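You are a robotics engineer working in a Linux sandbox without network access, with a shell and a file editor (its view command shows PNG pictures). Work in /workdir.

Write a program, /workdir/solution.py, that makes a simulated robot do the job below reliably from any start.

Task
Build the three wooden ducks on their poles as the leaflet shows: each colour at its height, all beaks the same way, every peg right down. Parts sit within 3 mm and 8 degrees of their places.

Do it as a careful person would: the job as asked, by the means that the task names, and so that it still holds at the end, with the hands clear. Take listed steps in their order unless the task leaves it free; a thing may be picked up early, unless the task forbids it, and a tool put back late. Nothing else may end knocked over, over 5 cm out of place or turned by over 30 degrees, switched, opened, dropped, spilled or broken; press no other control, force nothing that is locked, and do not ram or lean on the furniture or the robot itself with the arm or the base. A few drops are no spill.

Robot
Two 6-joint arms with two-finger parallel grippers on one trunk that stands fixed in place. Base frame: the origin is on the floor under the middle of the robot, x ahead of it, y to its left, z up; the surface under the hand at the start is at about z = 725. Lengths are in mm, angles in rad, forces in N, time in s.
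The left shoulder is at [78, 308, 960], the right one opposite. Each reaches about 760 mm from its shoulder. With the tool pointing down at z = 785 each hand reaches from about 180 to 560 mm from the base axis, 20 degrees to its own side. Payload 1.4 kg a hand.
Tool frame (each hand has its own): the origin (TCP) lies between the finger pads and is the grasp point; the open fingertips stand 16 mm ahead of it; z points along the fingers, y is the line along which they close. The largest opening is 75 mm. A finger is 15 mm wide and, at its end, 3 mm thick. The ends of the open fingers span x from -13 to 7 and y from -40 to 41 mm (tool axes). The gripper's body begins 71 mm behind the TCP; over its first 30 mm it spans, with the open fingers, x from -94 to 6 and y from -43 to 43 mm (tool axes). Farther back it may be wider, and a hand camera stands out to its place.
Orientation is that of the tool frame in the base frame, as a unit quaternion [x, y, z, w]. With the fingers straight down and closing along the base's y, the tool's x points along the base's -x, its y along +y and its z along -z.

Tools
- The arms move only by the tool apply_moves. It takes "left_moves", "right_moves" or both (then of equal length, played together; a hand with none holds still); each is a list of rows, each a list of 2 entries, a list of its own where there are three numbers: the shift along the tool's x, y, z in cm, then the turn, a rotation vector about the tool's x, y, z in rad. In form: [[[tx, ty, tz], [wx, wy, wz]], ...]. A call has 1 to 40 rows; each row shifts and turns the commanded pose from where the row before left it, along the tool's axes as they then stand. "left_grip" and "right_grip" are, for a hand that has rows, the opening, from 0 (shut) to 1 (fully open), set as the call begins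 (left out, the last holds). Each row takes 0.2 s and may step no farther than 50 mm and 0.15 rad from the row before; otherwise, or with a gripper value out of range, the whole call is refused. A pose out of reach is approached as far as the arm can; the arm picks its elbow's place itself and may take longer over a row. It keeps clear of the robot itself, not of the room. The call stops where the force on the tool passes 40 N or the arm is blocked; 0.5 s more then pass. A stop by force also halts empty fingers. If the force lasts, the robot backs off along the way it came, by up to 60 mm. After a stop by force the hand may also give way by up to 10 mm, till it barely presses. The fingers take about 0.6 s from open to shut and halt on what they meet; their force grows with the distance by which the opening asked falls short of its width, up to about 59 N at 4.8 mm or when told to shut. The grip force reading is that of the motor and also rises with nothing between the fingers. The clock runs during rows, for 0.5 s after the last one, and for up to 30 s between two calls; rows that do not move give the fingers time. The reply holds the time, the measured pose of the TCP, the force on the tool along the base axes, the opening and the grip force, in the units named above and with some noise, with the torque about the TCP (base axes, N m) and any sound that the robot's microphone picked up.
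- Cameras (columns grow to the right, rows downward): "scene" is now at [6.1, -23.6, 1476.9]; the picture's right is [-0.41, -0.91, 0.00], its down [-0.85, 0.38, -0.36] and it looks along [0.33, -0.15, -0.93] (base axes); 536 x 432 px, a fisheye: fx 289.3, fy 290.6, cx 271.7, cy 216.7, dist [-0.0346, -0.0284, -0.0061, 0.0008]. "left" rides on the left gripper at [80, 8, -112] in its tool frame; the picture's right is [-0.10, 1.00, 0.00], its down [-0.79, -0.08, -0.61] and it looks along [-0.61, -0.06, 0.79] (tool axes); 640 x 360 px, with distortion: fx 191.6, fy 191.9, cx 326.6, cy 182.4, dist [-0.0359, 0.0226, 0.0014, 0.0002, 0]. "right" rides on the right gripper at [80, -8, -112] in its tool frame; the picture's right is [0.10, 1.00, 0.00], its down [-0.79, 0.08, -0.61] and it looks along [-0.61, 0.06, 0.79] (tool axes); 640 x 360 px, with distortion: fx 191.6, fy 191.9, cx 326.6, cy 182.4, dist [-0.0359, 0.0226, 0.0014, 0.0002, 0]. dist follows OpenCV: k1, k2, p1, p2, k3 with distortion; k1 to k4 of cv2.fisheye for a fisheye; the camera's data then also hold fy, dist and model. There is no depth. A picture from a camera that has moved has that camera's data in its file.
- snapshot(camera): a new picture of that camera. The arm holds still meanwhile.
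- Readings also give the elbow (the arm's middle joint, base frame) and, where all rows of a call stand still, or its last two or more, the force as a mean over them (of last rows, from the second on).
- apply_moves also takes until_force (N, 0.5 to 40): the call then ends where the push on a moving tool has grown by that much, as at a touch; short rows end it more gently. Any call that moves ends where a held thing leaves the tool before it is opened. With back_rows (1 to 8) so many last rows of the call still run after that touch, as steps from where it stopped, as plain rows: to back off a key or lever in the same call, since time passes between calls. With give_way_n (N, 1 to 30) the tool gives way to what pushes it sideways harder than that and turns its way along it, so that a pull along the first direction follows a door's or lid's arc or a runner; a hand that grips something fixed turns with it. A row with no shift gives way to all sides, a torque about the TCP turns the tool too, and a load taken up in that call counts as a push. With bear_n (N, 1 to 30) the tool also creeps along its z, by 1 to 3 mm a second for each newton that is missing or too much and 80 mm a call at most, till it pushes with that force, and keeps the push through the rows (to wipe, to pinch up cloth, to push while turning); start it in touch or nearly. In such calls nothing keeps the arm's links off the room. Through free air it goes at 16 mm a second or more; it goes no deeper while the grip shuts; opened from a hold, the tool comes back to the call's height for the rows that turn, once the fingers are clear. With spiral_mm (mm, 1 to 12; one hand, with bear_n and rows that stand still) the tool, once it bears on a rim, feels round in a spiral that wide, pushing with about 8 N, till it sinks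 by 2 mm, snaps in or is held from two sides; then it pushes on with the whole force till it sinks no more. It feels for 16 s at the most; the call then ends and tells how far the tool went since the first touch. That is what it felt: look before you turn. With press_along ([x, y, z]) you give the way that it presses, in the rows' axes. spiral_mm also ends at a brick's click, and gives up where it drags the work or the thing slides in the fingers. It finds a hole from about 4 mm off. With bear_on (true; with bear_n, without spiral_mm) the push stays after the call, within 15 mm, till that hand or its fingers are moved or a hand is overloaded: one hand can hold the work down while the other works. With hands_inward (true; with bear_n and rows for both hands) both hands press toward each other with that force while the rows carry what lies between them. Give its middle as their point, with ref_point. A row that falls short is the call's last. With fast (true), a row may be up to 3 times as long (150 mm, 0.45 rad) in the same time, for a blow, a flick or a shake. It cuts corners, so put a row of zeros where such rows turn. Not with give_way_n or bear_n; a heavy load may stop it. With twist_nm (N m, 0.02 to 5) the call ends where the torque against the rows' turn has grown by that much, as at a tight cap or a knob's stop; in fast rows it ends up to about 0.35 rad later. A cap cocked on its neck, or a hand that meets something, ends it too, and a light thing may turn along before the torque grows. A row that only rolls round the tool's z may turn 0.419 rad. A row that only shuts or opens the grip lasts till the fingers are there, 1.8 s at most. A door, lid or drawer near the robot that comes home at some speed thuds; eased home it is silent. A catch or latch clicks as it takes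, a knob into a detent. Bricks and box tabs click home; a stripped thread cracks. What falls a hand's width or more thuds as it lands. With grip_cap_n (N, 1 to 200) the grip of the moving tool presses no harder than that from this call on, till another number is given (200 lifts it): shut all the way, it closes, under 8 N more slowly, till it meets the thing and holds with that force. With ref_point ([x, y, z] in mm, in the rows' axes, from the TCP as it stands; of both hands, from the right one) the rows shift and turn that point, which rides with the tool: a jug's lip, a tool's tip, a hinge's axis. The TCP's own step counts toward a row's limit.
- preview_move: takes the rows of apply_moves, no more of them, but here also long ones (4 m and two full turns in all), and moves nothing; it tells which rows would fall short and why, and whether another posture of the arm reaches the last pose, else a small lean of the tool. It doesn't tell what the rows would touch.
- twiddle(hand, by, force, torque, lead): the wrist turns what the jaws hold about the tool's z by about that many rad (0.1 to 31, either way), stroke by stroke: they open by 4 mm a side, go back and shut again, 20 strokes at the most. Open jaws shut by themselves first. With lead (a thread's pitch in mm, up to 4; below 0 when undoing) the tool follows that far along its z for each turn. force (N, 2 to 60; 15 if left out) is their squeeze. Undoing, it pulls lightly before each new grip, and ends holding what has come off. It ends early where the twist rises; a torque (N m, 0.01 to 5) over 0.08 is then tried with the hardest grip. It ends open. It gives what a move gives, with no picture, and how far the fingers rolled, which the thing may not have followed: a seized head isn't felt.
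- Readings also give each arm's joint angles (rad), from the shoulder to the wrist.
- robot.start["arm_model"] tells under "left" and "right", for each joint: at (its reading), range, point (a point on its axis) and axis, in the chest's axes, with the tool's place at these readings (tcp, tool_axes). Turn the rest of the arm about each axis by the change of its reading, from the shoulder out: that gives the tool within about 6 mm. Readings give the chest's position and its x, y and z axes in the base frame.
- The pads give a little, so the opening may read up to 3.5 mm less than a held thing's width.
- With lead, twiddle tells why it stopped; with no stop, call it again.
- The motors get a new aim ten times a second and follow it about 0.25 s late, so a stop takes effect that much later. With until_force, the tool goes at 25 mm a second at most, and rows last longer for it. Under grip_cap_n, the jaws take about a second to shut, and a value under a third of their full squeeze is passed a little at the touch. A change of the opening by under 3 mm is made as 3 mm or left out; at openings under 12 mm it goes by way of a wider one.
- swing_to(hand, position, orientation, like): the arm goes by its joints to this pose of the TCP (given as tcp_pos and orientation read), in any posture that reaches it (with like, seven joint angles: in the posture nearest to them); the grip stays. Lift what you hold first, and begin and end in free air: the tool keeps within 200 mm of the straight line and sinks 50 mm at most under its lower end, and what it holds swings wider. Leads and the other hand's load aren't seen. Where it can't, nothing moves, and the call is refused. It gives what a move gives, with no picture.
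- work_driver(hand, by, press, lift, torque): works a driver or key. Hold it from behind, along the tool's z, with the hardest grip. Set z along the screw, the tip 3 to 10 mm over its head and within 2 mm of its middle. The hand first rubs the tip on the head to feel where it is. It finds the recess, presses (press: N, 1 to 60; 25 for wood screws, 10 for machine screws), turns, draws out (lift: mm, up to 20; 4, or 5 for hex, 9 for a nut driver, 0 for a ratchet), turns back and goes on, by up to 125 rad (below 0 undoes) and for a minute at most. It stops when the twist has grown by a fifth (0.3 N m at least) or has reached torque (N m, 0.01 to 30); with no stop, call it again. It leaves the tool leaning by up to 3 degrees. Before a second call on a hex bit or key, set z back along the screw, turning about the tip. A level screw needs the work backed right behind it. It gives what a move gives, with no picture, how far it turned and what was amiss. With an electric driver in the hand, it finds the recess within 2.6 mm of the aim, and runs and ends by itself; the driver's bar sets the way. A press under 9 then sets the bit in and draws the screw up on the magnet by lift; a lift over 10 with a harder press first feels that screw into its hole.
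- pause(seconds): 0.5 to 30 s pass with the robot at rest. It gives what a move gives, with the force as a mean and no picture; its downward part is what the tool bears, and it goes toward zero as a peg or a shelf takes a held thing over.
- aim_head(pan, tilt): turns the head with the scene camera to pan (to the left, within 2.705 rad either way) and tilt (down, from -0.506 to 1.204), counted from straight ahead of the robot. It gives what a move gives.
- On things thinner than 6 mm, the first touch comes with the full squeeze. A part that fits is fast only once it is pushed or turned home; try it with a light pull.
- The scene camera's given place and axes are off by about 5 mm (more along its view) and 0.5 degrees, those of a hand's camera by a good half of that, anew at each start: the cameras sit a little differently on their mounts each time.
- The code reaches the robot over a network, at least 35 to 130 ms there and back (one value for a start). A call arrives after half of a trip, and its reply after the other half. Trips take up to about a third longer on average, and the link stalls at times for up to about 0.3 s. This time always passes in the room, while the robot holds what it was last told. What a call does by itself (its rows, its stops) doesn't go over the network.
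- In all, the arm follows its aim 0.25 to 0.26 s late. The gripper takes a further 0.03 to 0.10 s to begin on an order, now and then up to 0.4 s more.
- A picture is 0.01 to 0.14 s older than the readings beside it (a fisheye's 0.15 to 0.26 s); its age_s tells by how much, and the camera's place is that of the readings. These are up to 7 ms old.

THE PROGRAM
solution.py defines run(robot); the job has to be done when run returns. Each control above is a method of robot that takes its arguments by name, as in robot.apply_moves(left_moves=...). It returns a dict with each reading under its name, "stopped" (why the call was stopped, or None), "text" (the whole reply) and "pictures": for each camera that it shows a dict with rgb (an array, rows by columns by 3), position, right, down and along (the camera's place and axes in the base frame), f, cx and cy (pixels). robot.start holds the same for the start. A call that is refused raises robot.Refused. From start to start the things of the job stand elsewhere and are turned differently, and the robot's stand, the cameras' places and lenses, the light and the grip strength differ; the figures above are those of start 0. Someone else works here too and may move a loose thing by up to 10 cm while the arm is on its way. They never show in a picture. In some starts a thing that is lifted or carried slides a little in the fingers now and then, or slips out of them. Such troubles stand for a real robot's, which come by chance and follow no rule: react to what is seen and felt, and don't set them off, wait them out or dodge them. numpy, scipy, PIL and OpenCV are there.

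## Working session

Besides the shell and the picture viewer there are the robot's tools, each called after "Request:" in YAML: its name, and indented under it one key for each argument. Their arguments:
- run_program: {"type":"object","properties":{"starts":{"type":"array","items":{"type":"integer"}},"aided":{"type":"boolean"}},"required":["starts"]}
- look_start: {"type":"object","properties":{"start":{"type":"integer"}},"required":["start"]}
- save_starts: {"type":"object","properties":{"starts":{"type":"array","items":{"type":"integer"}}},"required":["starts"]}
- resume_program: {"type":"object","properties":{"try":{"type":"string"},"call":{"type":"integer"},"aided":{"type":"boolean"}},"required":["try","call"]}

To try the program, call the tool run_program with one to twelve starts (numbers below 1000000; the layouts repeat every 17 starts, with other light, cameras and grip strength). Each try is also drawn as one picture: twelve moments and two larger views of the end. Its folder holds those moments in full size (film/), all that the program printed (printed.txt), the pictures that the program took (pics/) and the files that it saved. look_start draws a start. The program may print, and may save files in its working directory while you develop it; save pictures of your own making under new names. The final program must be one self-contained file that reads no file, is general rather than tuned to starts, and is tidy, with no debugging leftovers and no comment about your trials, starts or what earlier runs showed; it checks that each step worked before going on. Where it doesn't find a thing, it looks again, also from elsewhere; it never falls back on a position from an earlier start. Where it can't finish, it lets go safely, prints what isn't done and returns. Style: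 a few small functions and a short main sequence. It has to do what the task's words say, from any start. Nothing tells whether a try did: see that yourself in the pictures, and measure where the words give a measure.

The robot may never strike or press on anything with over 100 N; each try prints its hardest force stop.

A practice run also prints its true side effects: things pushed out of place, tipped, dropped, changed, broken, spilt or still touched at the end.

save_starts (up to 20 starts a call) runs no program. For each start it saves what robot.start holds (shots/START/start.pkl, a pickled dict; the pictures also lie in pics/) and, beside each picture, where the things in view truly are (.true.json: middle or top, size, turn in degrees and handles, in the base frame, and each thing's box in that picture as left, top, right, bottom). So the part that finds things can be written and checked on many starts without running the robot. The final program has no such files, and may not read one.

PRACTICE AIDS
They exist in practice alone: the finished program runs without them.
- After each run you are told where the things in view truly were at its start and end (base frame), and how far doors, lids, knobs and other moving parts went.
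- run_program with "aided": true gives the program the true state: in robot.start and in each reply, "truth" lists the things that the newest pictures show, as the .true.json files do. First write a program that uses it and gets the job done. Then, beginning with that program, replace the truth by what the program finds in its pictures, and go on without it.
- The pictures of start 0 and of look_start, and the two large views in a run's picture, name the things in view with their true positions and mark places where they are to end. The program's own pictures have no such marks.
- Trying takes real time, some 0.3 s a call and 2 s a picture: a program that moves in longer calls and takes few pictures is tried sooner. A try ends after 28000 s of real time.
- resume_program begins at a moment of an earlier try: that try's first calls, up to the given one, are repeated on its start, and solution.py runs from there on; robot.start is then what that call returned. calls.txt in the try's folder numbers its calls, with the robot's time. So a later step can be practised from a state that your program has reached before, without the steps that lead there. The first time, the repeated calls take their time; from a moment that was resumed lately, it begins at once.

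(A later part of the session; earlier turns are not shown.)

```bash
cd /workdir && cat src/g_plan.py
```

```text
# ---------------------------------------------------------------- how parts are gripped and passed on

def degrees(*limits):
    return np.radians(np.arange(*limits))


FIRM, GENTLE = 55, 15


def grips(centre, closing, down, angles, depth, width, cost=0.0, squeeze=FIRM):
    """Tool poses in a part's frame, either way round, whose fingertips reach depth beyond a centre."""
    rows = []
    for angle, way in itertools.product(angles, (1, -1)):
        along = turn(closing, angle)[:3, :3] @ down
        pose = shift(centre + (depth - FINGERTIP) * along)
        pose[:3, :3] = np.c_[np.cross(way * closing, along), way * closing, along]
        rows.append((pose, width, cost, squeeze))
    return rows


class Kind:
    """A sort of part, with its frame in its lower joint.

    peg: how deep that joint is; socket: where the next part sits on it; rests: how it may be laid down;
    pitches: how else it may come to lie, in degrees; twins: the turns that change nothing;
    skews: how far it may be rolled as it is gripped or laid down; flips: the turns after which it looks much the same."""

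    def __init__(self, shape, peg, socket, grip_rows, rests, pitches=(), twins=(np.eye(4),)):
        self.shape, self.peg, self.socket, self.rests = shape, peg, shift(socket), np.array(rests)
        self.twins, self.round = np.array(twins), len(twins) > 1
        self.grips, self.widths, self.costs, self.squeezes = (np.array(column) for column in zip(*grip_rows))
        self.skews = np.zeros(1) if self.round else degrees(-30, 31, 15)
        self.flips = shift(shape.centre) @ turn(X, [0] if self.round else [0, np.pi]) @ shift(-shape.centre)
        yaws = turn(Z, degrees(0, 180 if self.round else 360, 7.5))
        self.lies = ([yaws[:12:4], yaws @ ON_LEFT] if self.round
                     else [yaws @ lie for lie in (UPRIGHT, ON_LEFT, ON_RIGHT, *turn(Y, np.radians(pitches)))])

    def skewed(self, poses):
        """The poses, each rolled about the part's long axis by each of the skews."""
        return poses[:, None] @ shift(self.shape.centre) @ turn(X, self.skews) @ shift(-self.shape.centre)

    def bars_joint(self, grip_poses, widths):
        """Which grips put a finger under the part's lower joint."""
        mouths = apply(inverse(grip_poses), -3 * Z[None])[:, 0]
        gaps = [FINGERS[s].distance(mouths - np.multiply.outer(widths, s * Y / 2)) for s in FINGERS]
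        return (abs(grip_poses[:, 2, 1]) > 0.7) & (np.minimum(*gaps) < 13)

    def lowered(self, poses, level):
        """The poses, moved up or down till the part's lowest corner is at a level."""
        return shift((level - apply(poses, self.shape.corners)[..., 2].min(-1))[..., None] * Z) @ poses


def rod_kind(diameter, length, peg, heights):
    """A rod is best gripped low, from the side, and so that its top stays clear of the palm."""
    top = length - 2 * peg
    flips, rows = (np.eye(4), shift(0, 0, top) @ turn(X, np.pi)), []
    for height, lean, depth in itertools.product(heights, np.radians((-50, -35, 15, 25, 35, 45, 55, 65, 75)), (7, 1.5)):
        grip = shift(0, 0, height) @ leaning(0, lean) @ shift(0, 0, depth - FINGERTIP)
        if PALM.distance(apply(inverse(grip), (top + peg) * Z)) > 12:
            cost = min(abs(lean - 0.8), 1) + (7 - depth) / 20 + (height - heights[0]) / 40
            rows += [(flip @ yaw @ grip, diameter, cost, FIRM) for flip in flips for yaw in turn(Z, degrees(0, 360, 15))]
    rows += grips(top / 2 * Z, Z, X, degrees(0, 360, 15), 3, length, 1) * (length < 60)
    twins = [flip @ quarter for flip in flips for quarter in turn(Z, degrees(0, 360, 90))]
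    return Kind(rod_shape(diameter, length, peg), peg, top * Z, rows, ON_LEFT @ turn(Z, degrees(0, 360, 15)), twins=twins)


UPRIGHT, ON_LEFT, ON_RIGHT = turn(X, (0, -np.pi / 2, np.pi / 2))
BODY_GRIPS = ([row for x, z, cost in ((0, 12, 0), (0, 15, 0.1), (0, 18.5, 0.4), (-16, 12, 0.3), (18, 12, 0.3))
               for row in grips(np.array([x, 0, z]), Y, -Z, degrees(-50, 51, 10), 6, 21.8, cost)]
              + [row for (x, step), way in itertools.product(((-5, 20), (8, 20), (21, 10), (25, 10)), (Y, -Y))
                 for row in grips(np.array([x, 0, 11.65]), Z, way, degrees(-50, 51, step), 2, 23.3, max(x / 20 - 1, 0))])
HEAD_GRIPS = (grips(np.array([0, 0, 10.5]), Y, -Z, degrees(-50, 51, 10), 5, 17.8)
              + grips(np.array([0, 0, 15]), Y, -Z, degrees(-50, 51, 10), 3.5, 17.8, 0.5)
              + grips(np.array([0, 0, 9]), Y, Z, degrees(-110, 111, 20), 5, 17.8, 0.7)
              + grips(np.array([9.1, 0, 10.7]), X, -Z, degrees(-60, 61, 10), 7, 42.2, 0.7, GENTLE)
              + grips(np.array([9.1, 0, 6]), X, -Z, degrees(-180, 180, 10), 4, 42.2, 0.5, GENTLE)
              + [row for way in (Y, -Y) for row in grips(np.array([0, 0, 9.8]), Z, way, degrees(-50, 51, 20), 2, 19.6)])
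KINDS = {"body": Kind(BODY, POLE_PEG, NECK_HOLE, BODY_GRIPS, [UPRIGHT, ON_LEFT, ON_RIGHT], [174]),
         "head": Kind(HEAD, NECK_PEG, 0 * Z, HEAD_GRIPS, [UPRIGHT, UPRIGHT, ON_LEFT, ON_RIGHT], [180, -80, -131]),
         "neck": rod_kind(14, 56, NECK_PEG, [21]),
         "short pole": rod_kind(16, 94, POLE_PEG, [54]),
         "middle pole": rod_kind(16, 124, POLE_PEG, [56, 84]),
         "long pole": rod_kind(16, 154, POLE_PEG, [68, 90, 114])}
PICK_MARGIN, SKEW_MARGIN, RELEASE_MARGIN = 18.0, 30.0, 12.0
APPROACH, LIFT = 50.0, 38.0
CAMERA_SIGHT = np.array([-0.55, 0, 0.835])


def backed_off(tools, distance):
    """Tool poses drawn back from a grip and upward, along the fingers' planes."""
    closing = tools[..., :3, 1]
    return shift(distance * unit(Z - closing * closing[..., 2:] - tools[..., :3, 2])) @ tools


def tool_costs(arm, tools, openings, obstacles):
    """How awkward it is to have the tool at poses, to back off and to rise from them; inf where it can't."""
    table = np.c_[tools.reshape(-1, 16), np.broadcast_to(openings, tools.shape[:-2]).reshape(-1)]
    _, first, back = np.unique(table.round(3) @ np.sqrt(np.arange(2, 19)), return_index=True, return_inverse=True)
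    shape, tools, openings = tools.shape[:-2], table[first, :16].reshape(-1, 4, 4), table[first, 16]
    costs = np.full(len(tools), np.inf)
    for opening in np.unique(openings):
        index = np.flatnonzero(openings == opening)
        balls = np.vstack([hand_balls(arm.side, opening), hand_balls(arm.side, max(opening - PICK_MARGIN, 0))[:12]])
        index = index[(tools[index, 2, None, :3] @ balls[:, :3].T)[:, 0].min(1) + tools[index, 2, 3] > TABLE_Z]
        worst = np.zeros(len(index))
        for move in (lambda t: t, lambda t: backed_off(t, APPROACH), lambda t: shift(0, 0, LIFT) @ t):
            if len(index):
                joints, room = arm.joints_for(move(tools[index]))
                index, worst, joints, room = (a[room > 0.04] for a in (index, worst, joints, room))
            if len(index):
                ground, gap = obstacles.gaps(*robot_balls(arm, joints, balls))
                worst = np.maximum(worst, 1.5 * ramp(room, 0.3, 0.04) ** 2 + 2 * ramp(gap, 22, 3) ** 2 + ramp(ground, 2, 0))
                index, worst = (a[(gap > 3) & (ground > 0)] for a in (index, worst))
        costs[index] = worst
    for tried in arm.tried:
        costs += 1.5 * ramp(np.linalg.norm((tools - tried) * (1, 1, 1, 0.01), axis=(1, 2)), 0.7, 0.2)
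    return costs[back].reshape(shape)


def roomiest_opening(arm, tools, width, least, obstacles):
    """The opening that leaves the fingers as much room to a part of a width as to the things round it."""
    openings, joints = np.linspace(least, min(width + 50, 75), 6), arm.joints_for(tools)[0]
    gaps = np.array([obstacles.gaps(*robot_balls(arm, joints, hand_balls(arm.side, opening))) for opening in openings])
    ground, gap = np.minimum.accumulate(gaps.min(-1)).T
    return openings[(np.minimum(gap, (openings - width) / 2) - 100 * (ground < min(ground[0], 3) - 0.5)).argmax()]


class Plan:
    """The ways by which a part of a kind can reach its seat: straight, or laid down and gripped anew on the way.

    stops are poses to which a held part may be taken, and values what is left to do from each."""

    def __init__(self, arms, kind, seat, obstacles):
        self.arms, self.kind, self.obstacles = arms, kind, obstacles
        self.stops = shift(0, 0, kind.peg / 2) @ seat @ kind.twins
        self.values, self.rests = np.zeros(len(kind.twins)), [None] * len(kind.twins)
        self.held = {arm: self.stop_costs(arm, kind.grips, kind.widths).min(0) + kind.costs for arm in arms}

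    def stop_costs(self, arm, grip_poses, widths, first=0):
        """What is left to do, for each stop from the first on and each grip, if the held part is taken there."""
        tools, seats = self.stops[first:, None] @ grip_poses, max(len(self.kind.twins) - first, 0)
        costs, sight = tool_costs(arm, tools, widths + 6, self.obstacles), tools[:seats, :, :3, :3] @ CAMERA_SIGHT
        costs[:seats] += np.where(self.kind.bars_joint(grip_poses, widths), np.inf, 0.7 * sight[..., 1] ** 2 + sight[..., 2] ** 2)
        return costs + self.values[first:, None]

    def pick_costs(self, arm, poses, obstacles, skews):
        """What is left to do, for each pose of a lying part, skew and grip."""
        kind, useful = self.kind, np.isfinite(self.held[arm])
        tools = kind.skewed(poses)[:, skews, None] @ kind.grips[useful]
        skew = abs(kind.skews[skews, None])
        costs = np.full(tools.shape[:2] + useful.shape, np.inf)
        costs[..., useful] = (tool_costs(arm, tools, kind.widths[useful] + PICK_MARGIN + SKEW_MARGIN * skew, obstacles)
                              + self.held[arm][useful] + 3 * skew + 2 * abs(tools[..., 2, 1]))
        return costs

    def best_pick(self, pose, obstacles):
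        """The cost, arm, skew and grip of the best way to take up a part."""
        costs = np.array([self.pick_costs(arm, pose[None], obstacles, slice(None))[0] for arm in self.arms])
        arm, skew, grip = np.unravel_index(costs.argmin(), costs.shape)
        return costs.min(), self.arms[arm], skew, grip

    def extend(self, rests):
        """Adds the best of these resting poses as stops on the way."""
        kind, first = self.kind, len(self.stops)
        values = 1.5 + np.min([self.pick_costs(arm, rests, self.obstacles, kind.skews == 0).min((1, 2))
                               for arm in self.arms], 0)
        best = [k for k in np.argsort(values)[:7000 // len(kind.grips)] if np.isfinite(values[k])]
        if best:
            self.stops = np.vstack([self.stops, *kind.lowered(kind.skewed(rests[best]), FELT_Z + 2)])
            self.values = np.r_[self.values, (values[best, None] + abs(kind.skews)).reshape(-1)]
            self.rests += [rests[k] for k in best for _ in kind.skews]
            for arm in self.arms:
                self.held[arm] = np.minimum(self.held[arm], self.stop_costs(arm, kind.grips, kind.widths, first).min(0) + kind.costs)


def free_rests(kind, board, obstacles, rng):
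    """Random resting poses on the front of the felt, with room round them."""
    count = 70000 // len(kind.grips)
    places = shift(rng.uniform((-130, -380, 0), (0, 380, 0), (count, 3))) @ turn(Z, rng.uniform(-np.pi, np.pi, count))
    poses = board @ places @ kind.rests[rng.integers(len(kind.rests), size=count)] @ shift(-kind.shape.centre)
    poses = kind.lowered(poses, FELT_Z)
    balls = shape_balls(kind.shape, np.eye(4))
    middles = apply(poses, balls[:, :3])
    inside = (abs(apply(inverse(board), middles)[..., :2]) < (125, 385)).all((1, 2))
    return poses[inside & (obstacles.gaps(middles, balls[:, 3])[1] > 18)]


def lookouts(arm, point, eye, obstacles, screens, rng, count=4000):
    """Postures, best first, from which an arm's camera sees a point from the side, across the sight of another eye."""
    bearing, pitch, distance = rng.uniform((-2.4, 0.1, 160), (2.4, 0.6, 330), (count, 3)).T
    sight = np.c_[np.cos(bearing) * np.cos(pitch), np.sin(bearing) * np.cos(pitch), -np.sin(pitch)]
    tools = leaning(bearing + rng.uniform(-0.8, 0.8, count), rng.uniform(1.05, 1.4, count) - pitch)
    tools = shift(point - sight * distance[:, None] - tools[:, :3, :3] @ arm.camera.pose[:3, 3]) @ tools
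    right, down, ahead = apply(inverse(tools @ arm.camera.pose), point[None])[:, 0].T
    joints, room = arm.joints_for(tools)
    costs = 2 * (sight @ unit(point - eye)) ** 2 + distance / 150 + (right / ahead) ** 2 / 2 + pitch / 2
    usable = (room > 0.1) & (tools[:, 0, 3] > 200) & (abs(down / ahead + 0.35) < 0.25)
    lines = point - sight[usable, None] * np.linspace(30, distance[usable], 25, axis=1)[..., None]
    whole, outer = (screens.gaps(part, 0)[1] for part in (lines, lines[:, 3:]))
    joints, costs = joints[usable][whole > 5], (costs[usable] + 1.5 * ramp(outer, 25, 5))[whole > 5]
    return (joints[k] for k in np.argsort(costs)[:700] if is_free(arm, joints[k], obstacles))


def is_free(arm, joints, obstacles):
    return min(obstacles.gaps(*robot_balls(arm, joints, hand_balls(arm.side, 75)))) > 25


def clarity(cameras, points):
    """How well hand cameras at these poses would show points from above, past their own fingers (0 to 1)."""
    right, down, ahead = np.moveaxis(apply(inverse(cameras), points), -1, 0)
    sight = points - cameras[..., None, :3, 3]
    distance = np.linalg.norm(sight, axis=-1)
    free = (abs(right) < 1.45 * ahead) & (down > -0.8 * ahead) & (down < np.where(abs(right) > ahead, 0.6, -0.25) * ahead)
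    return free * ramp(distance + ahead, 900, 400) * ramp(-sight[..., 2] / distance, 0.3, 0.7)


def overlooks(arm, points, needs, eyes, obstacles, rng, count=5000):
    """Postures, best first, from which an arm's camera shows the points that need it most, away from earlier eyes."""
    x, y, z, yaw, lean = rng.uniform((220, -100, 830, -1.8, -0.5), (620, 560, 1020, 1.8, 0.7), (count, 5)).T
    tools = shift(np.c_[x, arm.side * y, z]) @ leaning(yaw, lean)
    joints, room = arm.joints_for(tools)
    joints, cameras = joints[room > 0.1], tools[room > 0.1] @ arm.camera.pose
    gains = clarity(cameras, points) @ needs * ramp(cdist(cameras[:, :3, 3], [0 * X] + eyes).min(1), 0, 120)
    return (joints[k] for k in np.argsort(-gains) if is_free(arm, joints[k], obstacles))


def find_route(arm, goal, balls, obstacles, rng):
    """Postures from the arm's own to a goal, with straight legs between them that keep clear of everything."""
    ends = np.array([arm.joints, goal])
    end_balls, radii = robot_balls(arm, ends, balls)
    end_gaps = np.minimum(*obstacles.gaps(end_balls, radii))

    @functools.lru_cache(None)
    def clear(a, b):
        leg = np.linspace(nodes[a], nodes[b], 2 + int(abs(nodes[a] - nodes[b]).max() / 0.03))
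        middles = robot_balls(arm, leg, balls)[0]
        away = np.linalg.norm(middles[:, None] - end_balls, axis=-1).max(-1)
        return (np.minimum(*obstacles.gaps(middles, radii)) > np.minimum(25, (end_gaps - 2 + 0.15 * np.maximum(away - 20, 0)).min(1))).all()

    nodes, near = list(ends), ([0], [1])
    for spread in (0, 0.1, 0.25, 0.1, 0.25, 0.5):
        for end, numbers in zip(ends, near):
            pose = tool_pose(arm.side, end)
            inward = unit(unit((shoulder(arm.side) - pose[:3, 3]) * (1, 1, 0)) - 2 * pose[:3, 2] * (1, 1, 0))
            for up, back in ((40, 0), (90, 0), (150, 0), (220, 0), (20, 70), (80, 70), (160, 70), (80, 150), (200, 150), (120, -50)):
                joints, room = solve_joints(arm.side, shift(up * Z + back * inward) @ pose)
                joints = joints + rng.normal(0, spread, 6)
                if room > -0.3 and tool_pose(arm.side, joints)[0, 3] > 180:
                    numbers.append(len(nodes))
                    nodes.append(np.clip(joints, JOINT_LOW + 0.05, JOINT_HIGH - 0.05))
        routes = sorted(([0, a, b, 1] for a in near[0] for b in near[1]),
                        key=lambda r: np.linalg.norm(np.diff([nodes[k] for k in r], axis=0), axis=1).sum())
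        for _, a, b, _ in routes:
            if clear(0, a) and clear(b, 1) and clear(a, b):
                return [nodes[k] for k in dict.fromkeys((0, a, b, 1))][1:]
    raise NoWay(f"the {arm.name} arm finds no clear way")
```

```bash
cd /workdir && cat src/f_room.py
```

```text
# ---------------------------------------------------------------- keeping clear

FOREARM_BALLS = np.linspace((0, 0, 0, 44), (245, 0, 60, 53), 6)
WRIST_BALLS = np.array([(0, 0, -74, 40), (62, 0, -74, 40), (50, 0, -35, 38)])


def hand_balls(side, opening):
    """Balls (x, y, z, radius) that cover the gripper and its camera, in the tool's frame."""
    heights, backs, thicknesses = np.array([(-z, xs[0], ys[1]) for z, xs, ys in FINGER_SECTIONS] + [(62, -90, 24)]).T
    balls = []
    for z in (14, 10, 5, -1, -8, -16, -25, -35, -46, -58):
        back, r = np.interp(-z, heights, backs), np.interp(-z, heights, thicknesses) / 2
        for x in np.linspace(back + r, 6.5 - r, 2 + int((6.5 - back) / (2.5 * r + 5))):
            balls += [(x, s * (opening / 2 + r), z, 1.15 * r) for s in (-1, 1)]
    balls += [(x, y, -76, 17) for x in (-80, -56, -32, -8) for y in (-30, -10, 10, 30)]
    balls += [(-44, 0, z, 35) for z in (-110, -140, -166)]
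    return np.array(balls + [(x, 0, -125, 11) for x in (0, 18, 36, 54)] + [(83, 8 * side, -116, 21)])


def shape_balls(shape, pose):
    """Balls that cover a long shape, in the frame that its pose is given in."""
    size = shape.high - shape.low
    reach = np.eye(3)[size.argmax()] * (size.max() - size.min()) / 2
    middles = apply(pose, np.linspace(shape.centre - reach, shape.centre + reach, 2 + int(size.max() / 12)))
    return np.c_[middles, np.full(len(middles), np.median(size) / 2 + 1)]


def robot_balls(arm, joints, carried):
    """The middles (for each posture) and radii of balls that cover an arm with the balls that its tool carries."""
    frames = [arm.mounting() @ f for f in link_frames(arm.side, joints + arm.errors[:6])]
    middles = [apply(frames[k], balls[:, :3]) for k, balls in ((-1, carried), (2, FOREARM_BALLS), (3, WRIST_BALLS))]
    return np.concatenate(middles, -2), np.r_[carried[:, 3], FOREARM_BALLS[:, 3], WRIST_BALLS[:, 3]]


class Obstacles:
    """The table with the board, boxes round the things on them, and the balls that cover the other arm.

    slack: how much nearer than usual the things may be passed."""

    def __init__(self, board, things, balls=None, slack=0):
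        self.balls, self.slack = balls, slack
        self.board, *self.boxes = [(inverse(pose), p.min(0), p.max(0), apply(pose, box(*zip(p.min(0), p.max(0)))))
                                   for pose, shape in [(board, BOARD)] + [(t.where(), t.shape) for t in things]
                                   for p in shape.pieces]

    def gaps(self, middles, radii, enough=30):
        """For each set of balls, its narrowest gap to the ground and that to the things."""
        size, flat = middles.shape[:-1], middles.reshape(-1, 3)
        radii = np.broadcast_to(radii, size).reshape(-1)
        lows, highs = flat - (radii + enough)[:, None], flat + (radii + enough)[:, None]
        ground, things = np.minimum(flat[:, 2] - TABLE_Z - radii, enough), np.full(len(flat), float(enough))
        for gaps, (into, low, high, corners) in [(ground, self.board)] + [(things, b) for b in self.boxes]:
            near = np.flatnonzero(lows[:, 2] < corners[:, 2].max())
            near = near[((lows[near] < corners.max(0)) & (highs[near] > corners.min(0))).all(1)]
            local = apply(into, flat[near])
            outside = np.maximum(np.maximum(low - local, local - high), 0)
            gaps[near] = np.minimum(gaps[near], np.linalg.norm(outside, axis=1) - radii[near])
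        if self.balls is not None:
            others, sizes = self.balls
            near = np.flatnonzero(((lows < others.max(0) + sizes.max()) & (highs > others.min(0) - sizes.max())).all(1))
            things[near] = np.minimum(things[near], (cdist(flat[near], others) - sizes).min(1) - radii[near])
        return ground.reshape(size).min(-1), things.reshape(size).min(-1) + self.slack
```

```bash
cd /workdir && cat src/j_work.py
```

```text
# ---------------------------------------------------------------- handling the parts

TOUCH, PRESS = 7, 1.2
LEANING, PEG_PLAY = 1.0, 0.06
PATIENCE = 14


def squared_up(pose, kind, grip):
    """A part's pose in the tool's frame, once the closing fingers have turned it flat and pushed it to the middle."""
    closing, middle = kind.grips[grip][:3, 1], apply(kind.grips[grip] @ IN_GRIP, 0 * X)
    if kind.round and abs(closing[2]) < 0.5:
        closing, middle = unit(pose[1, :3] * (1, 1, 0)), middle * Z
    middle_now = apply(pose, middle)
    squaring = Rotation.align_vectors([Y], [pose[:3, :3] @ closing])[0].as_rotvec()
    return shift(middle_now * (1, 0, 1)) @ turn(squaring) @ shift(-middle_now) @ pose


def good_enough(cost, level):
    """The longer a plan has been extended, the more awkward a way will do."""
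    return cost < (2.5 + 1.5 * level if level < 2 else np.inf)


class Builder(Bench):
    """Takes up the parts, lays them down and sets them."""

    def close_on(self, arm, part, skew, grip):
        """Brings the fingers round a part and shuts them."""
        kind, planned = part.kind, part.middle()
        relative, width = kind.skewed(np.eye(4)[None])[0, skew] @ kind.grips[grip], kind.widths[grip]
        if kind.round:
            fixed = shift(-planned) @ part.where() @ relative

        def target(distance):
            """Round parts are gripped the same way however they turn out to be rolled."""
            if not kind.round:
                return backed_off(part.where() @ relative, distance)
            swing = Rotation.align_vectors([part.where()[:3, 2]], [(fixed @ inverse(relative))[:3, 2]])[0].as_rotvec()
            return backed_off(shift(part.middle()) @ turn(swing) @ fixed, distance)

        def look():
            if self.look([arm], part)[part] < MISSED:
                part.misses = DOUBTED
                raise Mishap(f"the {part.name} is not where it was")
            if strays(goal, target(0), 6, 0.2):
                raise Mishap(f"the {part.name} has moved")

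        goal, least = target(0), width + PICK_MARGIN + SKEW_MARGIN * abs(kind.skews[skew])
        opening = roomiest_opening(arm, np.array([goal, target(25), target(APPROACH)]), width, least, self.obstacles(part))
        arm.tried.append(goal)
        self.reach(arm, target(APPROACH), opening)
        look()
        back = arm.run_up(target(0), (target(25) - target(0))[:3, 3])
        arm.stroke(target(22), back, 0.8, 0.01)
        look()
        for attempt in range(5):
            arm.stroke(target(0), back, 0.6, 0.01)
            look()
            miss = step_between(target(0) @ IN_GRIP, arm.where() @ IN_GRIP)
            note("  grasp miss", miss[:3], np.degrees(miss[3:]))
            if np.linalg.norm(miss[:3]) < 2.0 + attempt / 2 + 1.2 * (kind.round and abs(part.where()[2, 2]) > 0.9):
                break
            if np.linalg.norm(miss[:3]) > 12 or attempt == 4:
                raise Mishap(f"the fingers did not get to the {part.name}")
        arm.grip(0, grip_cap_n=TOUCH)
        arm.grip(0, grip_cap_n=int(kind.squeezes[grip]))
        note("  width", arm.width, width)
        if not -4.5 < arm.width - width < 2.5:
            part.misses = DOUBTED
            arm.grip(width + PICK_MARGIN)
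            raise Mishap(f"the fingers did not close on the {part.name}")

    def pick(self, arm, part, skew, grip):
        """Grips a part and lifts it."""
        kind = part.kind
        self.close_on(arm, part, skew, grip)
        self.belief.hang(part, arm)
        part.pose, part.seat, arm.hold = squared_up(part.pose, kind, grip), None, arm.width
        self.belief.loosen(part, np.array([0.6, 0.3, 0.6, 0.012, 0.03, 0.012]) * (1 + 6 * abs(kind.skews[skew])),
                           inverse(part.pose) @ IN_GRIP)
        self.belief.loosen(part, [0, 0, 0, 0, 0, 0.04 * kind.round])
        self.look([arm], part, least=0.65)
        arm.glide(shift(0, 0, LIFT) @ arm.where())

    def put_down(self, arm, part, stop, rest):
        """Lays the held part down at a stop, from which it comes to lie in a resting pose."""
        def lowest(pose):
            return apply(pose, part.shape.corners)[:, 2].min()

        def look():
            self.look([arm], part)
            if strays(goal, stop @ inverse(part.pose), 6, 0.15):
                raise Mishap(f"the {part.name} has slid in the fingers")

        goal = stop @ inverse(part.pose)
        arm.tried.append(goal)
        self.reach(arm, shift(0, 0, LIFT) @ goal)
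        look()
        arm.stroke(shift(0, 0, 12) @ stop @ inverse(part.pose), arm.run_up(goal, 20 * Z), 0.8)
        look()
        arm.glide(shift(0, 0, lowest(stop) - 4 - lowest(part.where())) @ arm.where(), 3)
        self.look([arm], part)
        note("  lowest", apply(part.where(), part.shape.corners)[:, 2].min())
        part.pose, part.parent = shift((part.where() - stop)[:3, 3] * (1, 1, 0)) @ rest, None
        self.belief.reset(part, [3, 3, 1, 0.03, 0.03, 0.05], shift(part.shape.centre))
        self.let_go(arm)
        part.misses = DOUBTED

    def lay_aside(self, arm, part):
        """Lays the held part down wherever there is room."""
        kind, obstacles = part.kind, self.obstacles()
        rests = np.vstack([free_rests(kind, self.felt.where(), obstacles, self.rng) for _ in range(5)])
        for height in (2, 5, 9, 15, 25):
            stops = kind.lowered(kind.skewed(rests), FELT_Z + height)
            costs = tool_costs(arm, stops @ inverse(part.pose), arm.width + 3, obstacles) + abs(kind.skews)
            if np.isfinite(costs.min()):
                best = np.unravel_index(costs.argmin(), costs.shape)
                return self.put_down(arm, part, stops[best], rests[best[0]])
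        raise NoWay(f"there is no place to lay the {part.name} down")

    def let_go(self, arm):
        arm.grip(arm.width + RELEASE_MARGIN)
        arm.glide(backed_off(arm.where(), APPROACH))

    def post_lookout(self, arm, point, tools, base):
        """Brings the other arm's camera where it sees a point, clear of an arm that works at these tool poses."""
        other = self.other(arm)
        middles, radii = robot_balls(arm, arm.joints_for(np.array(tools))[0], self.carried(arm, arm.width + RELEASE_MARGIN))
        obstacles = self.obstacles(balls=(middles.reshape(-1, 3), np.tile(radii + ARM_MARGIN, len(tools))))
        screens = self.obstacles(base, balls=(middles[0], radii))
        eye = (tools[0] @ arm.camera.pose)[:3, 3]
        for joints in itertools.islice(lookouts(other, point, eye, obstacles, screens, self.rng), 4):
            with contextlib.suppress(NoWay):
                self.follow_route(other, joints, 75)
                note("  lookout", other.camera.where()[:3, 3] - point, "own", eye - point)
                return [other, arm]
        note("  NO LOOKOUT")
        return [arm]

    def insert(self, arm, part, base, seat):
        """Sets the held part into its seat on a base."""
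        peg = part.kind.peg

        def place():
            """The seat, turned halfway from how its base stands to how the leaflet has it."""
            pose = base.where() @ seat
            return pose @ turn(step_between(pose, self.stand.where() @ turn(Z, np.pi / 2))[3:] / 2)

        def target(gap):
            return shift(0, 0, peg + gap) @ place() @ turn(Z, roll) @ inverse(part.pose)

        def offset():
            """From the place where the peg meets the hole to the part."""
            return (part.where() - base.where() @ seat)[:3, 3] - peg * Z

        def twist():
            return np.degrees(step_between(base.where() @ seat, part.where())[3:])

        def landing():
            """How far from where it should the peg would land."""
            return np.linalg.norm(offset() + offset()[2] * slant - search)

        def look():
            return self.look(eyes, part, *self.chain(base))

        def sunk(depth):
            return offset()[2] < -depth and np.linalg.norm(offset()[:2]) < 9

        def verify(scores):
            if scores[part] < 0.4 or scores[base] < MISSED:
                base.misses, part.misses = DOUBTED * (scores[base] < MISSED), part.misses + 1
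                raise Mishap(f"the {part.name} or its seat is not where it should be")
            if strays(goal, place() @ inverse(part.pose), 10, 0.17):
                raise Mishap(f"the {part.name} has slid in the fingers, or its seat has moved")

        goal, roll = place() @ inverse(part.pose), 0
        arm.tried.append(goal)
        self.reach(arm, target(LIFT - peg))
        eyes = self.post_lookout(arm, place()[:3, 3], [target(3), target(-peg), target(45), backed_off(target(-peg), APPROACH)], base)
        verify(look())
        give, drift = arm.give(apply(part.where(), 0 * X))
        slant, run_up = drift / -drift[2], give * 14 / drift[2]
        note("  drift", drift)
        arm.stroke(shift(-14 * slant) @ target(0), run_up)
        verify(look())
        for attempt, roll in enumerate((0, 0, 0, 0.15, -0.15, 0)):
            search = self.rng.normal(0, 0.25 * max(attempt - 1, 0), 3) * (1, 1, 0)
            self.settle(base)
            for k in range(8):
                arm.stroke(shift(search - 3.5 * slant) @ target(0), run_up, 0.6 if attempt + k < 2 else 0.35)
                if landing() < 0.7 + 0.1 * k and offset()[2] > 0.5:
                    verify(look())
                    if landing() < 0.8 + 0.1 * k:
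                        break
            note("  hover", k, offset(), offset() + offset()[2] * slant, twist())
            arm.lean_on(give * (PRESS + offset()[2] / -drift[2]))
            note("    lean", offset())
            for radius, wiggle in ((2, 0), (3, 0.03), (3, 0.06)):
                if not sunk(3.5):
                    caught = wiggle > 0 and sunk(0.9) and base is self.stand
                    arm.stir(shift(search) @ target(0), give * PRESS * (1 + caught), radius / (1 + caught), 1 + caught,
                             wiggle + 0.02 * caught, place()[:3, 3])
                    note("    stir", offset())
            for depth in (3.5, 2.5, 2.5):
                if sunk(depth):
                    arm.stir(shift(search) @ target(-peg), give * PRESS, 1.5, 2)
                    note("  pressed", offset())
                    arm.stir(arm.where(), give * 0.2, 1)
                self.shake(arm, base)
                scores = look()
                note("  seat", offset(), twist())
                if sunk(0.65 * peg) or not sunk(2.5):
                    break
            if sunk(0.4 * peg if min(scores[part], scores[base]) > SEEN else 0.6 * peg):
                return self.leave(arm, part, base, seat, eyes)
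            arm.lean_on(1.6 * run_up)
            verify(scores)
        self.belief.loosen(part, [1, 1, 1, 0.01, 0.01, 0.05])
        self.belief.loosen(self.stand, [1, 1, 0, 0, 0, 0.01])
        raise Mishap(f"the {part.name} does not go in")

    def leave(self, arm, part, base, seat, eyes):
        """Lets a part go in its seat and sees that it stays there, right down."""
        self.belief.hang(part, base)
        part.seat = seat
        self.settle(part)
        self.belief.loosen(part, [0, 0, 2, 0, 0, 0.03])
        self.let_go(arm)
        score = self.look(eyes, part)[part]
        note("  after %.2f" % score, step_between(seat, part.pose) * (1, 1, 1, 57, 57, 57))
        if score > SEEN and not strays(seat, part.pose, *SEATED):
            return self.settle(part)
        self.unseat(part)

    def shake(self, arm, base):
        """Allows for what a push does to the grip, the joints under it and the stand."""
        self.allow_slip(arm)
        for part in self.chain(base):
            self.belief.loosen(part, [0.15, 0.15, 0.1, 0.022, 0.022, 0.02])
        self.belief.loosen(self.stand, [0.4, 0.4, 0, 0, 0, 0.004])

    def take_up(self, plan, parts):
        """Picks the one of these parts that is the easiest to bring to the plan's seat; failing that, in any grip
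        and with less room."""
        for level, slack in enumerate((0, 0, 0, 0, 0, 3, 6)):
            picks = [(plan.best_pick(part.where(), self.obstacles(part, slack=slack)), part) for part in parts]
            (cost, *how), part = min(picks, key=lambda row: row[0][0])
            if good_enough(cost, level):
                arm, skew, grip = how
                note("PICK", part.name, arm.name, "cost %.1f level %d skew %.2f" % (cost, level, part.kind.skews[skew]),
                     "at", part.kind.grips[grip][:3, 3], "z", (part.where() @ part.kind.grips[grip])[:3, 2], "call", self.robot.calls)
                self.pick(arm, part, skew, grip)
                return part
            if level < 3:
                plan.extend(free_rests(plan.kind, self.felt.where(), plan.obstacles, self.rng))
            else:
                plan.held = {arm: np.minimum(costs, 10) for arm, costs in plan.held.items()}
        for part in parts:
            part.misses = DOUBTED
        raise NoWay(f"the {parts[0].name} cannot be brought to its place")

    def bring(self, name, base, seat):
        """Takes a part of this name one stage on: to its seat, or to a place where it can be gripped better."""
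        parts, held = self.loose(name), [part for arm in self.arms for part in self.on(arm)]
        if held and (held[0] not in parts or held[0].misses >= DOUBTED):
            return self.lay_aside(held[0].parent, held[0])
        if not parts:
            raise Mishap(f"no {name} was found")
        plan = Plan(self.arms, parts[0].kind, base.where() @ seat, self.obstacles(*parts[:len(parts) == 1], under=base))
        part = held[0] if held else self.take_up(plan, parts)
        arm, plan.obstacles = part.parent, self.obstacles(under=base)
        for level in range(4):
            costs = plan.stop_costs(arm, inverse(part.pose)[None], arm.width + 1)[:, 0]
            if good_enough(costs.min() - 2, level):
                break
            plan.extend(free_rests(plan.kind, self.felt.where(), plan.obstacles, self.rng))
        else:
            return self.lay_aside(arm, part)
        best = costs.argmin()
        note("TO", best, "cost %.1f" % costs[best], plan.stops[best][:3, 3], "z", (plan.stops[best] @ inverse(part.pose))[:3, 2], "call", self.robot.calls)
        if plan.rests[best] is not None:
            return self.put_down(arm, part, plan.stops[best], plan.rests[best])
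        self.belief.spin(part, inverse(part.kind.twins[best]))
        self.insert(arm, part, base, seat)

    def recover(self):
        """After a mishap: notes what has left the fingers, and lifts the hands clear."""
        reply, halted = self.robot.pause(seconds=0.5), any(arm.halted for arm in self.arms)
        for arm in self.arms:
            arm.read(reply)
            if halted:
                arm.swing(arm.joints_for(shift(0, 0, 8) @ arm.where())[0])
            for part in self.on(arm):
                if arm.width < arm.hold - 5:
                    self.lose(part)
                    arm.grip(40)
            if self.felt.pose is not None and min(self.obstacles().gaps(*robot_balls(arm, arm.joints, self.carried(arm)))) < 10:
                arm.glide(shift(0, 0, 30) @ arm.where() if self.on(arm) else backed_off(arm.where(), 30))
        for part in self.parts:
            if part.seat is not None:
                self.settle(part)

    def crooked(self):
        """The set heads that are off their places, as on a duck that leans."""
        return [p for p in self.parts if p.name == "head" and p.seat is not None and strays(self.place_of(p), p.where(), *PLACED)]

    def straighten(self, head):
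        """Takes a duck that leans forward by its head and tips it back through the play of its pole. That shifts
        the peg to the back of its hole, where it keeps the duck upright."""
        obstacles = self.obstacles(head, under=head.parent)
        cost, arm, skew, grip = Plan(self.arms, head.kind, head.where(), obstacles).best_pick(head.where(), obstacles)
        if not np.isfinite(cost):
            raise NoWay("a duck that leans is out of reach")
        note("STRAIGHTEN", arm.name, "cost %.1f" % cost, "at", head.kind.grips[grip][:3, 3], "call", self.robot.calls)
        self.close_on(arm, head, skew, grip)
        foot, give = self.place_of(self.chain(head)[-1]), arm.give(head.middle())[0]
        upright = self.place_of(head) @ inverse(head.where()) @ arm.where()
        for tilt in (PEG_PLAY, PEG_PLAY / 8):
            arm.stir(foot @ turn(Y, -tilt) @ inverse(foot) @ upright, give * 0.3, 1)
            note("  rocked", (arm.where() - upright)[:3, 3])
        self.settle(head)
        self.let_go(arm)

    def inspect(self):
        """Looks each duck over and sees to one that is not as it should be; tells whether all are."""
        for head in [part for part in self.parts if part.name == "head"]:
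            duck = self.chain(head)
            for part in duck:
                self.belief.loosen(part, [0.1, 0.1, 0.2, 0.015, 0.015, 0.02])
            self.survey(np.array([part.middle() for part in duck]), *duck)
            note("  inspect", step_between(self.place_of(head), head.where()) * (1, 1, 1, 57, 57, 57))
            leans = step_between(self.place_of(head), head.where())[0] > LEANING
            if head.mended < 4 and (leans or head in self.crooked()):
                head.mended += 1
                (self.straighten if leans else self.unseat)(head)
                return False
        self.check(self.parts)
        return not self.open_seats()

    def work(self):
        """Does the next piece of the work; tells whether all is done and has been seen so."""
        if self.felt.pose is None:
            self.find_stand()
        self.find_parts()
        self.count_in()
        if self.open_seats():
            self.bring(*self.open_seats()[0])
            return False
        return self.inspect()

    def withdraw(self):
        """Lays down what is still held and takes the hands away."""
        for arm in self.arms:
            for part in self.on(arm):
                self.lay_aside(arm, part)
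            self.park(arm)
        return True

    def persist(self, step):
        """Repeats a step, through mishaps, till it is done or no more parts get set."""
        most, idle, troubled = 0, 0, False
        while idle < PATIENCE:
            try:
                if troubled:
                    self.recover()
                troubled = False
                if step():
                    return
            except (Mishap, self.robot.Refused) as mishap:
                print(f"Trying again: {mishap}")
                note("MISHAP", mishap, "call", self.robot.calls)
                troubled = True
            count = sum(part.seat is not None for part in self.parts)
            most, idle = max(most, count), 0 if count > most else idle + 1 + 2 * bool(self.lost())
            for arm in self.arms * (idle == 0):
                arm.tried = []


def run(robot):
    builder = Builder(robot)
    for arm in builder.arms:
        arm.swing(arm.joints)
        arm.play([arm.parking])
    builder.persist(builder.work)
    builder.persist(builder.withdraw)
    for name, _, _ in builder.open_seats():
        print(f"Not done: the {name} and what goes on it")
    for head in builder.crooked():
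        print(f"Not done: the duck with the {head.parent.parent.name} stands crooked")
```

```bash
cd /workdir && cat src/i_bench.py
```

```text
# ---------------------------------------------------------------- the robot at its bench

DUCKS = (("red", "short pole", STAND_HOLES[2]), ("blue", "middle pole", STAND_HOLES[0]), ("yellow", "long pole", STAND_HOLES[1]))
GROUND = box(np.arange(-195, 126, 30), np.arange(-450, 451, 30), [10])
IN_GRIP = shift(0, 0, FINGERTIP - 6)
ROLLS = np.radians((np.arange(0, 90, 3) + 45) % 90 - 45)
ARM_MARGIN = 8.0
SEEN, MISSED, DOUBTED = 0.55, 0.25, 2
SEATED, PLACED = (2.8, 0.15), (3.2, 0.135)


def note(*words):
    pass


def strays(planned, pose, distance, angle):
    step = step_between(planned, pose)
    return np.linalg.norm(step[:3]) > distance or np.linalg.norm(step[3:]) > angle


class Part(Thing):
    """A part of the kit; it has a seat once it is set. While it is lost it has no pose, but a ghost in its last place."""

    def __init__(self, sort, tint):
        super().__init__(f"{tint} body" if sort == "body" else sort, KINDS[sort].shape)
        self.kind, self.tints = KINDS[sort], (tint, "orange" if sort == "head" else tint)
        self.seat, self.ghost, self.rolls, self.mended = None, None, 0, 0

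    def depth_bias(self, camera):
        return 0.04 if self.parent and self.parent is camera.parent else 0.008


class Bench:
    """The robot's two arms and all that it knows about the things before it."""

    def __init__(self, robot):
        self.robot, self.belief, self.rng = robot, Belief(), np.random.default_rng(0)
        self.arms = [Arm(robot, self.belief, "left", 1), Arm(robot, self.belief, "right", -1)]
        self.felt, self.stand, self.views = Thing("felt", FELT), Thing("stand", STAND), []
        self.racks = [Thing("rack", RACK, shift(place), self.felt) for place in RACKS_ON_BOARD]
        self.bounds = [Thing("trunk and sides", ROOM, np.eye(4)),
                       Thing("leaflet and side benches", SURROUNDS, np.eye(4), self.felt)]
        self.clutter = Thing("clutter", CLUTTER, np.eye(4), self.felt)
        self.parts = ([Part(pole, "wood") for _, pole, _ in DUCKS[::-1]] + [Part("body", tint) for tint, _, _ in DUCKS]
                      + [Part("head", "white") for _ in DUCKS] + [Part("neck", "wood") for _ in DUCKS])

    def things(self):
        """What stands on the board or near it, as far as its place is known."""
        return [self.stand] + self.racks + [part for part in self.parts if part.pose is not None]

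    def lost(self):
        return [part for part in self.parts if part.pose is None]

    def ghosts(self):
        return [part.ghost for part in self.lost() if part.ghost]

    def falls(self):
        """Where the lost parts were last known to be."""
        return np.array([ghost.middle() for ghost in self.ghosts()]).reshape(-1, 3)

    def on(self, parent):
        """The parts that an arm holds, or that are set on a thing."""
        return [part for part in self.parts if part.parent is parent]

    def chain(self, thing):
        """A set part and the parts under it."""
        return [] if thing is self.stand else [thing] + self.chain(thing.parent)

    def place_of(self, thing):
        """The pose that the leaflet gives a set part."""
        return thing.where() if thing is self.stand else self.place_of(thing.parent) @ thing.seat

    def loose(self, name):
        return [part for part in self.parts if part.name == name and part.pose is not None and part.seat is None]

    def obstacles(self, *without, balls=None, wary=False, under=None, slack=0):
        """What a hand has to keep clear of; it may come near the top of a rod under the part that it sets."""
        things = [t for t in self.things() if t not in without and t.parent not in self.arms]
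        if under in self.parts and under.kind.round:
            things[things.index(under)] = Thing("rod", under.shape, shift(-28 * Z) @ under.where())
        return Obstacles(self.felt.where(), things + self.bounds + self.ghosts() + [self.clutter] * wary, balls, slack)

    def hands(self):
        return [thing for arm in self.arms for thing in arm.fingers + [arm.palm]]

    def other(self, arm):
        return self.arms[arm is self.arms[0]]

    def carried(self, arm, opening=0):
        """Balls, in the tool's frame, that cover a hand and what it holds."""
        return np.vstack([hand_balls(arm.side, max(arm.width, opening))] + [shape_balls(p.shape, p.pose) for p in self.on(arm)])

    def travel(self, arm, joints, opening=None):
        """Takes an arm to a posture by a clear way, and the other arm out of the way first."""
        self.park(self.other(arm))
        self.follow_route(arm, joints, opening)

    def park(self, arm):
        """Takes an arm out of the way, after the other one if that bars its way."""
        if abs(arm.joints - arm.parking).max() > 0.2:
            try:
                self.follow_route(arm, arm.parking)
            except NoWay:
                for mover in (self.other(arm), arm):
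                    self.follow_route(mover, mover.parking)

    def follow_route(self, arm, joints, opening=None):
        other = self.other(arm)
        middles, radii = robot_balls(other, other.joints, self.carried(other))
        obstacles = self.obstacles(balls=(middles, radii + ARM_MARGIN), wary=len(self.lost()) > 8)
        route = find_route(arm, joints, self.carried(arm, opening or 0), obstacles, self.rng)
        arm.play([q for q in route for _ in range(2)], opening)
        arm.sag, arm.sway = np.zeros(6), None
        self.allow_slip(arm)

    def reach(self, arm, pose, opening=None):
        self.travel(arm, arm.joints_for(pose)[0], opening)

    def allow_slip(self, arm, share=1.0):
        for part in self.on(arm):
            self.belief.loosen(part, share * np.array([0.4, 0.05, 0.4, 0.002, 0.02, 0.002]), inverse(part.pose) @ IN_GRIP)

    def fit(self, extra, coarse=False):
        """Fits what is known to the newest pictures; tells how well, and how much of each thing, they then show."""
        fixed, solids = [self.felt, self.stand] + self.racks, self.things() + self.hands()
        links = [self.belief.seen_from(view.camera, self.felt)[1][3:] for view in self.views]
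        if coarse or max(np.diag(link @ self.belief.cov @ link.T).max() for link in links) > 0.006 ** 2:
            self.belief.absorb(self.views, fixed, solids, by_felt=True)
        outlines = self.belief.absorb(self.views, [self.felt] + self.things() + list(extra), solids)
        return ({thing: agreement(seen) for thing, seen in outlines.items()},
                {thing: sum(outline.shown()[1].sum() for outline in seen) for thing, seen in outlines.items()})

    def second_guess(self, thing, before):
        """Goes back to an earlier state and allows for a greater error in a thing that fits badly."""
        if thing is self.felt:
            self.belief.restore(before)
            for view in self.views:
                self.belief.loosen(view.camera.parent, np.r_[[0.008] * 6, [0] * 6, [3] * 3, [0.004] * 3])
        elif thing is self.stand or thing.seat is not None:
            self.belief.restore(before)
            self.belief.loosen(thing, [4, 4, 0, 0, 0, 0.03] if thing is self.stand else [0.5, 0.5, 3, 0.06, 0.06, 0.05])
        else:
            held = thing.parent in self.arms
            pivot = thing.parent.where() @ IN_GRIP @ turn(X, np.pi / 2) if held else shift(thing.middle())
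            rolling = thing.kind.round and abs(pivot[:3, 2] @ thing.where()[:3, 2]) > 0.9
            angles = np.zeros(1) if rolling else degrees(-50, 51, 2)
            pose = best_nearby(self.views, thing.shape, thing.where() @ thing.kind.flips[:1 if held else 2], pivot, angles)
            moved = thing.pose @ inverse(thing.where()) @ pose
            self.belief.restore(before)
            thing.pose = moved
            self.belief.loosen(thing, [1, 1, 0.5, 0.02, 0.02, 0.03], inverse(pose) @ pivot)

    def unroll(self, part, views):
        """Turns a rod about its axis till its square pegs fit these pictures and the last ones."""
        blockers = [(t.shape, t.where(), t.blur) for t in self.things() if t is not part]
        part.rolls = 0.75 * part.rolls + np.sum([[peg_fit(view, part.shape, pose, view.hands + blockers) for view in views]
                                                 for pose in part.where() @ turn(Z, ROLLS)], 1)
        best = part.rolls.argmax()
        if abs(ROLLS[best]) > 0.1 and part.rolls[best] > 1.1 * part.rolls[0] + 0.05:
            note("      roll", part.name, "%.0f" % np.degrees(ROLLS[best]), "%.2f -> %.2f" % (part.rolls[0], part.rolls[best]))
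            self.belief.spin(part, turn(Z, ROLLS[best]))
            self.belief.loosen(part, [0.2, 0.2, 0, 0, 0, 0.04])
            part.rolls = np.roll(part.rolls, -best)

    def look(self, arms, *watched, extra=(), least=0.4):
        """Takes a picture with each of these arms, learns from them and tells how well they show each thing.
        A watched thing that fits badly is sought nearby, where it has to show at least so well."""
        self.views = [arm.photograph() for arm in arms]
        self.belief.loosen(self.stand, [0.1, 0.1, 0, 0, 0, 0.0007])
        before = self.belief.copy()
        scores, amounts = self.fit(extra)
        for thing in (self.felt, self.stand, *watched):
            if scores[thing] < 0.68:
                kept = self.belief.copy()
                self.second_guess(thing, before)
                start, (again, more) = self.belief.copy(), self.fit(extra, thing in (self.felt, self.stand))
                note("      again", thing.name, "%.2f -> %.2f" % (scores[thing], again[thing]), "%d -> %d" % (amounts[thing], more[thing]))
                if (again[thing] > max(scores[thing] + 0.1, least) and more[thing] > 1.15 * amounts[thing]
                        and np.nansum([again[t] - scores[t] for t in scores]) > 0):
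                    before, scores, amounts = start, again, more
                else:
                    self.belief.restore(kept)
        for view in self.views:
            view.pose, view.hands = view.camera.where(), [(t.shape, t.where(), t.blur) for t in self.hands()]
        for part in self.parts:
            if part in watched and part.kind.round and part.seat is None and scores[part] > 0.4:
                self.unroll(part, self.views)
        for thing in self.things():
            near = min(np.linalg.norm(thing.middle() - view.pose[:3, 3]) for view in self.views) < 350
            thing.misses = 0 if scores[thing] > SEEN else thing.misses + (near and scores[thing] < MISSED)
        for part in self.parts:
            if part.seat is not None and scores[part] > SEEN:
                for base in self.chain(part):
                    base.misses = 0
        return scores

    def survey(self, points, *watched):
        """Looks down on points of the room, from a new side each time; gives the pictures."""
        views, seen, count = [], np.zeros(len(points)), 2 + len(points) // 30
        left = round(count * np.mean(points[:, 1] > 0))
        for arm in self.arms[:1] * left + self.arms[1:] * (count - left):
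            needs = np.exp(-seen) * (1 + 3 * ramp(arm.side * points[:, 1], -50, 50))
            postures = overlooks(arm, points, needs, [v.pose[:3, 3] for v in views], self.obstacles(wary=True), self.rng)
            for joints in itertools.islice(postures, 4):
                with contextlib.suppress(NoWay):
                    self.travel(arm, joints, None if self.on(arm) else 75)
                    self.look([arm], *watched, extra=[] if self.on(arm) else arm.fingers)
                    views += self.views
                    blockers = [(t.shape, t.where(), 0) for t in self.things() if t not in watched]
                    seen += clarity(views[-1].pose, points) * views[-1].clear(points, blockers)
                    break
        return views

    def find_stand(self):
        """Finds the stand with the head's camera, and the felt too if it is not known yet."""
        for pan, tilt in ((0, 1.1), (0.25, 1.0), (-0.25, 1.0), (0, 0.85)):
            self.robot.aim_head(pan=pan, tilt=tilt)
            self.robot.pause(seconds=0.5)
            view, belief = View(self.robot.snapshot(camera="scene")["pictures"]["scene"]), Belief()
            view.camera, felt = Thing("camera", None, view.pose), Thing("felt", FELT, find_block(view, FELT_Z, FELT))
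            stand = Thing("stand", STAND, None if felt.pose is None else find_block(view, FELT_Z + 15, STAND, felt.pose))
            if stand.pose is not None:
                belief.reset(felt, [8, 8, 0, 0, 0, 0.03])
                belief.reset(stand, [8, 8, 0, 0, 0, 0.05])
                belief.absorb([view], [felt, stand], [stand], by_felt=True)
                if self.felt.pose is None:
                    self.felt.pose = felt.pose
                    self.belief.reset(self.felt, [1, 1, 0, 0, 0, 0.003])
                self.stand.pose, self.stand.misses = self.felt.pose @ inverse(felt.pose) @ stand.pose, 0
                self.belief.reset(self.stand, [4, 4, 0, 0, 0, 0.02])
                return
        raise Mishap("the board with the stand was not found")

    def seek(self, views, least):
        """Seeks the lost parts in pictures; gives the spots where one may lie that shows less clearly than least."""
        places, found, spots = resting_places(self.felt.where(), [self.stand] + self.racks, self.falls()), [], []
        for name, alike in itertools.groupby(self.lost(), lambda part: part.name):
            alike = list(alike)
            finder = Finder(views, self.felt.where(), self.things(), alike[0])
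            holes = [rack.where() @ shift(0, y, RACK_HEIGHT) for rack in self.racks for y in RACK_HOLES if "pole" in name]
            holes += [base.where() @ seat for wanted, base, seat in self.open_seats() if wanted == name and self.ghosts()]
            fits = [finder.refine(pose) for pose in holes]
            if sum(score > 0.72 for score, _ in fits) < len(alike):
                fits += [finder.refine(pose) for pose in itertools.islice(finder.guesses(places), 9 * len(alike) + 3)]
            fits += [finder.refine(finder.flipped(pose)) for score, pose in fits if score > 0.5 and not finder.kind.round]
            found += [(score, pose, alike, finder) for score, pose in fits if score > 0.3]
        for score, pose, alike, finder in sorted(found, key=lambda row: -row[0]):
            if alike and finder.fits_in(pose, self.things()):
                if score > least:
                    part = alike.pop()
                    part.pose, part.misses, part.rolls = pose, DOUBTED * (score < SEEN), 0
                    self.belief.reset(part, [1, 1, 0.7, 0.02, 0.02, 0.04], shift(part.shape.centre))
                    if part.kind.round:
                        self.unroll(part, finder.sights(part.middle()[None])[0])
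                    note("  found", part.name, "%.2f" % score, part.middle(), "%.2f" % part.pose[2, 2])
                else:
                    spots.append(apply(pose, alike[0].shape.centre))
        return np.array(spots[:3 * len(self.lost())]).reshape(-1, 3)

    def lose(self, part):
        """Forgets where a part is, and all that is set on it."""
        for above in self.on(part):
            self.lose(above)
        note("  LOST", part.name)
        drop = (FELT_Z - part.middle()[2]) * (part.parent in self.arms)
        part.ghost = Thing("ghost", part.shape, shift(0, 0, drop) @ part.where())
        part.pose = part.parent = part.seat = None

    def check(self, things):
        """Looks at things again, and gives up those that are not where they should be."""
        for thing in things:
            thing.misses = DOUBTED
        for thing in things:
            for _ in range(2):
                if thing.misses >= DOUBTED and thing.pose is not None:
                    self.survey(thing.middle()[None], thing)
                if thing is self.stand and thing.misses >= DOUBTED:
                    for arm in self.arms:
                        self.park(arm)
                    self.find_stand()
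                    self.survey(thing.middle()[None])
                    break
                if thing.misses > DOUBTED + 1:
                    break
            if thing.misses >= DOUBTED and thing.pose is not None and thing is not self.stand:
                self.lose(thing)

    def settle(self, thing):
        """Left alone, the parts stand upright on their shoulders; only their turn in the holes stays."""
        for part in self.chain(thing):
            part.pose = part.seat @ turn(Z, np.clip(heading(inverse(part.seat) @ part.pose), -0.07, 0.07))
            self.belief.reset(part, [0.2, 0.2, 0.2, 0.003, 0.003, 0.02])

    def count_in(self):
        """Counts as set each loose part that is seen right down in its seat."""
        for name, base, seat in self.open_seats():
            for part in self.loose(name):
                for twin in part.kind.twins:
                    if not (part.parent in self.arms or strays(base.where() @ seat, part.where() @ twin, *SEATED)
                            or strays(self.place_of(base) @ seat, part.where() @ twin, *PLACED)):
                        self.belief.hang(part, base)
                        part.pose, part.seat = part.pose @ twin, seat
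                        self.settle(part)
                        return self.count_in()

    def unseat(self, part):
        self.belief.hang(part, self.felt)
        self.belief.loosen(part, [0.5, 0.5, 3, 0.02, 0.02, 0.03])
        part.seat, part.misses = None, DOUBTED

    def find_parts(self):
        """Makes sure of the things in doubt and seeks the lost parts: near where they were, then all over the bench."""
        ground, views, points = apply(self.felt.where(), GROUND), [], None
        for least in (0.58, 0.45, 0.58, 0.45, 0.42):
            self.check([t for t in self.things() if t.misses >= DOUBTED and t not in self.racks and t.parent not in self.arms])
            self.count_in()
            if self.lost():
                if points is None:
                    points = np.vstack([ground[(cdist(ground[:, :2], self.falls()[:, :2]) < 130).any(1)], self.falls()])
                views += self.survey(points if len(points) else ground)
                spots = self.seek(views, least)
                points = spots if least > 0.5 else ground

    def open_seats(self):
        """The seats that are free, in the leaflet's order: the name of the part, its base and the seat on that."""
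        seats = []
        for tint, pole, y in DUCKS:
            base, seat = self.stand, shift(0, y, STAND_HEIGHT) @ turn(Z, np.pi / 2)
            for level, name in enumerate((pole, f"{tint} body", "neck", "head")):
                if not (above := [part for part in self.on(base) if part.name == name]):
                    seats.append((level, name, base, seat))
                    break
                base, seat = above[0], above[0].kind.socket
        return [row[1:] for row in sorted(seats, key=lambda row: row[0])]
```

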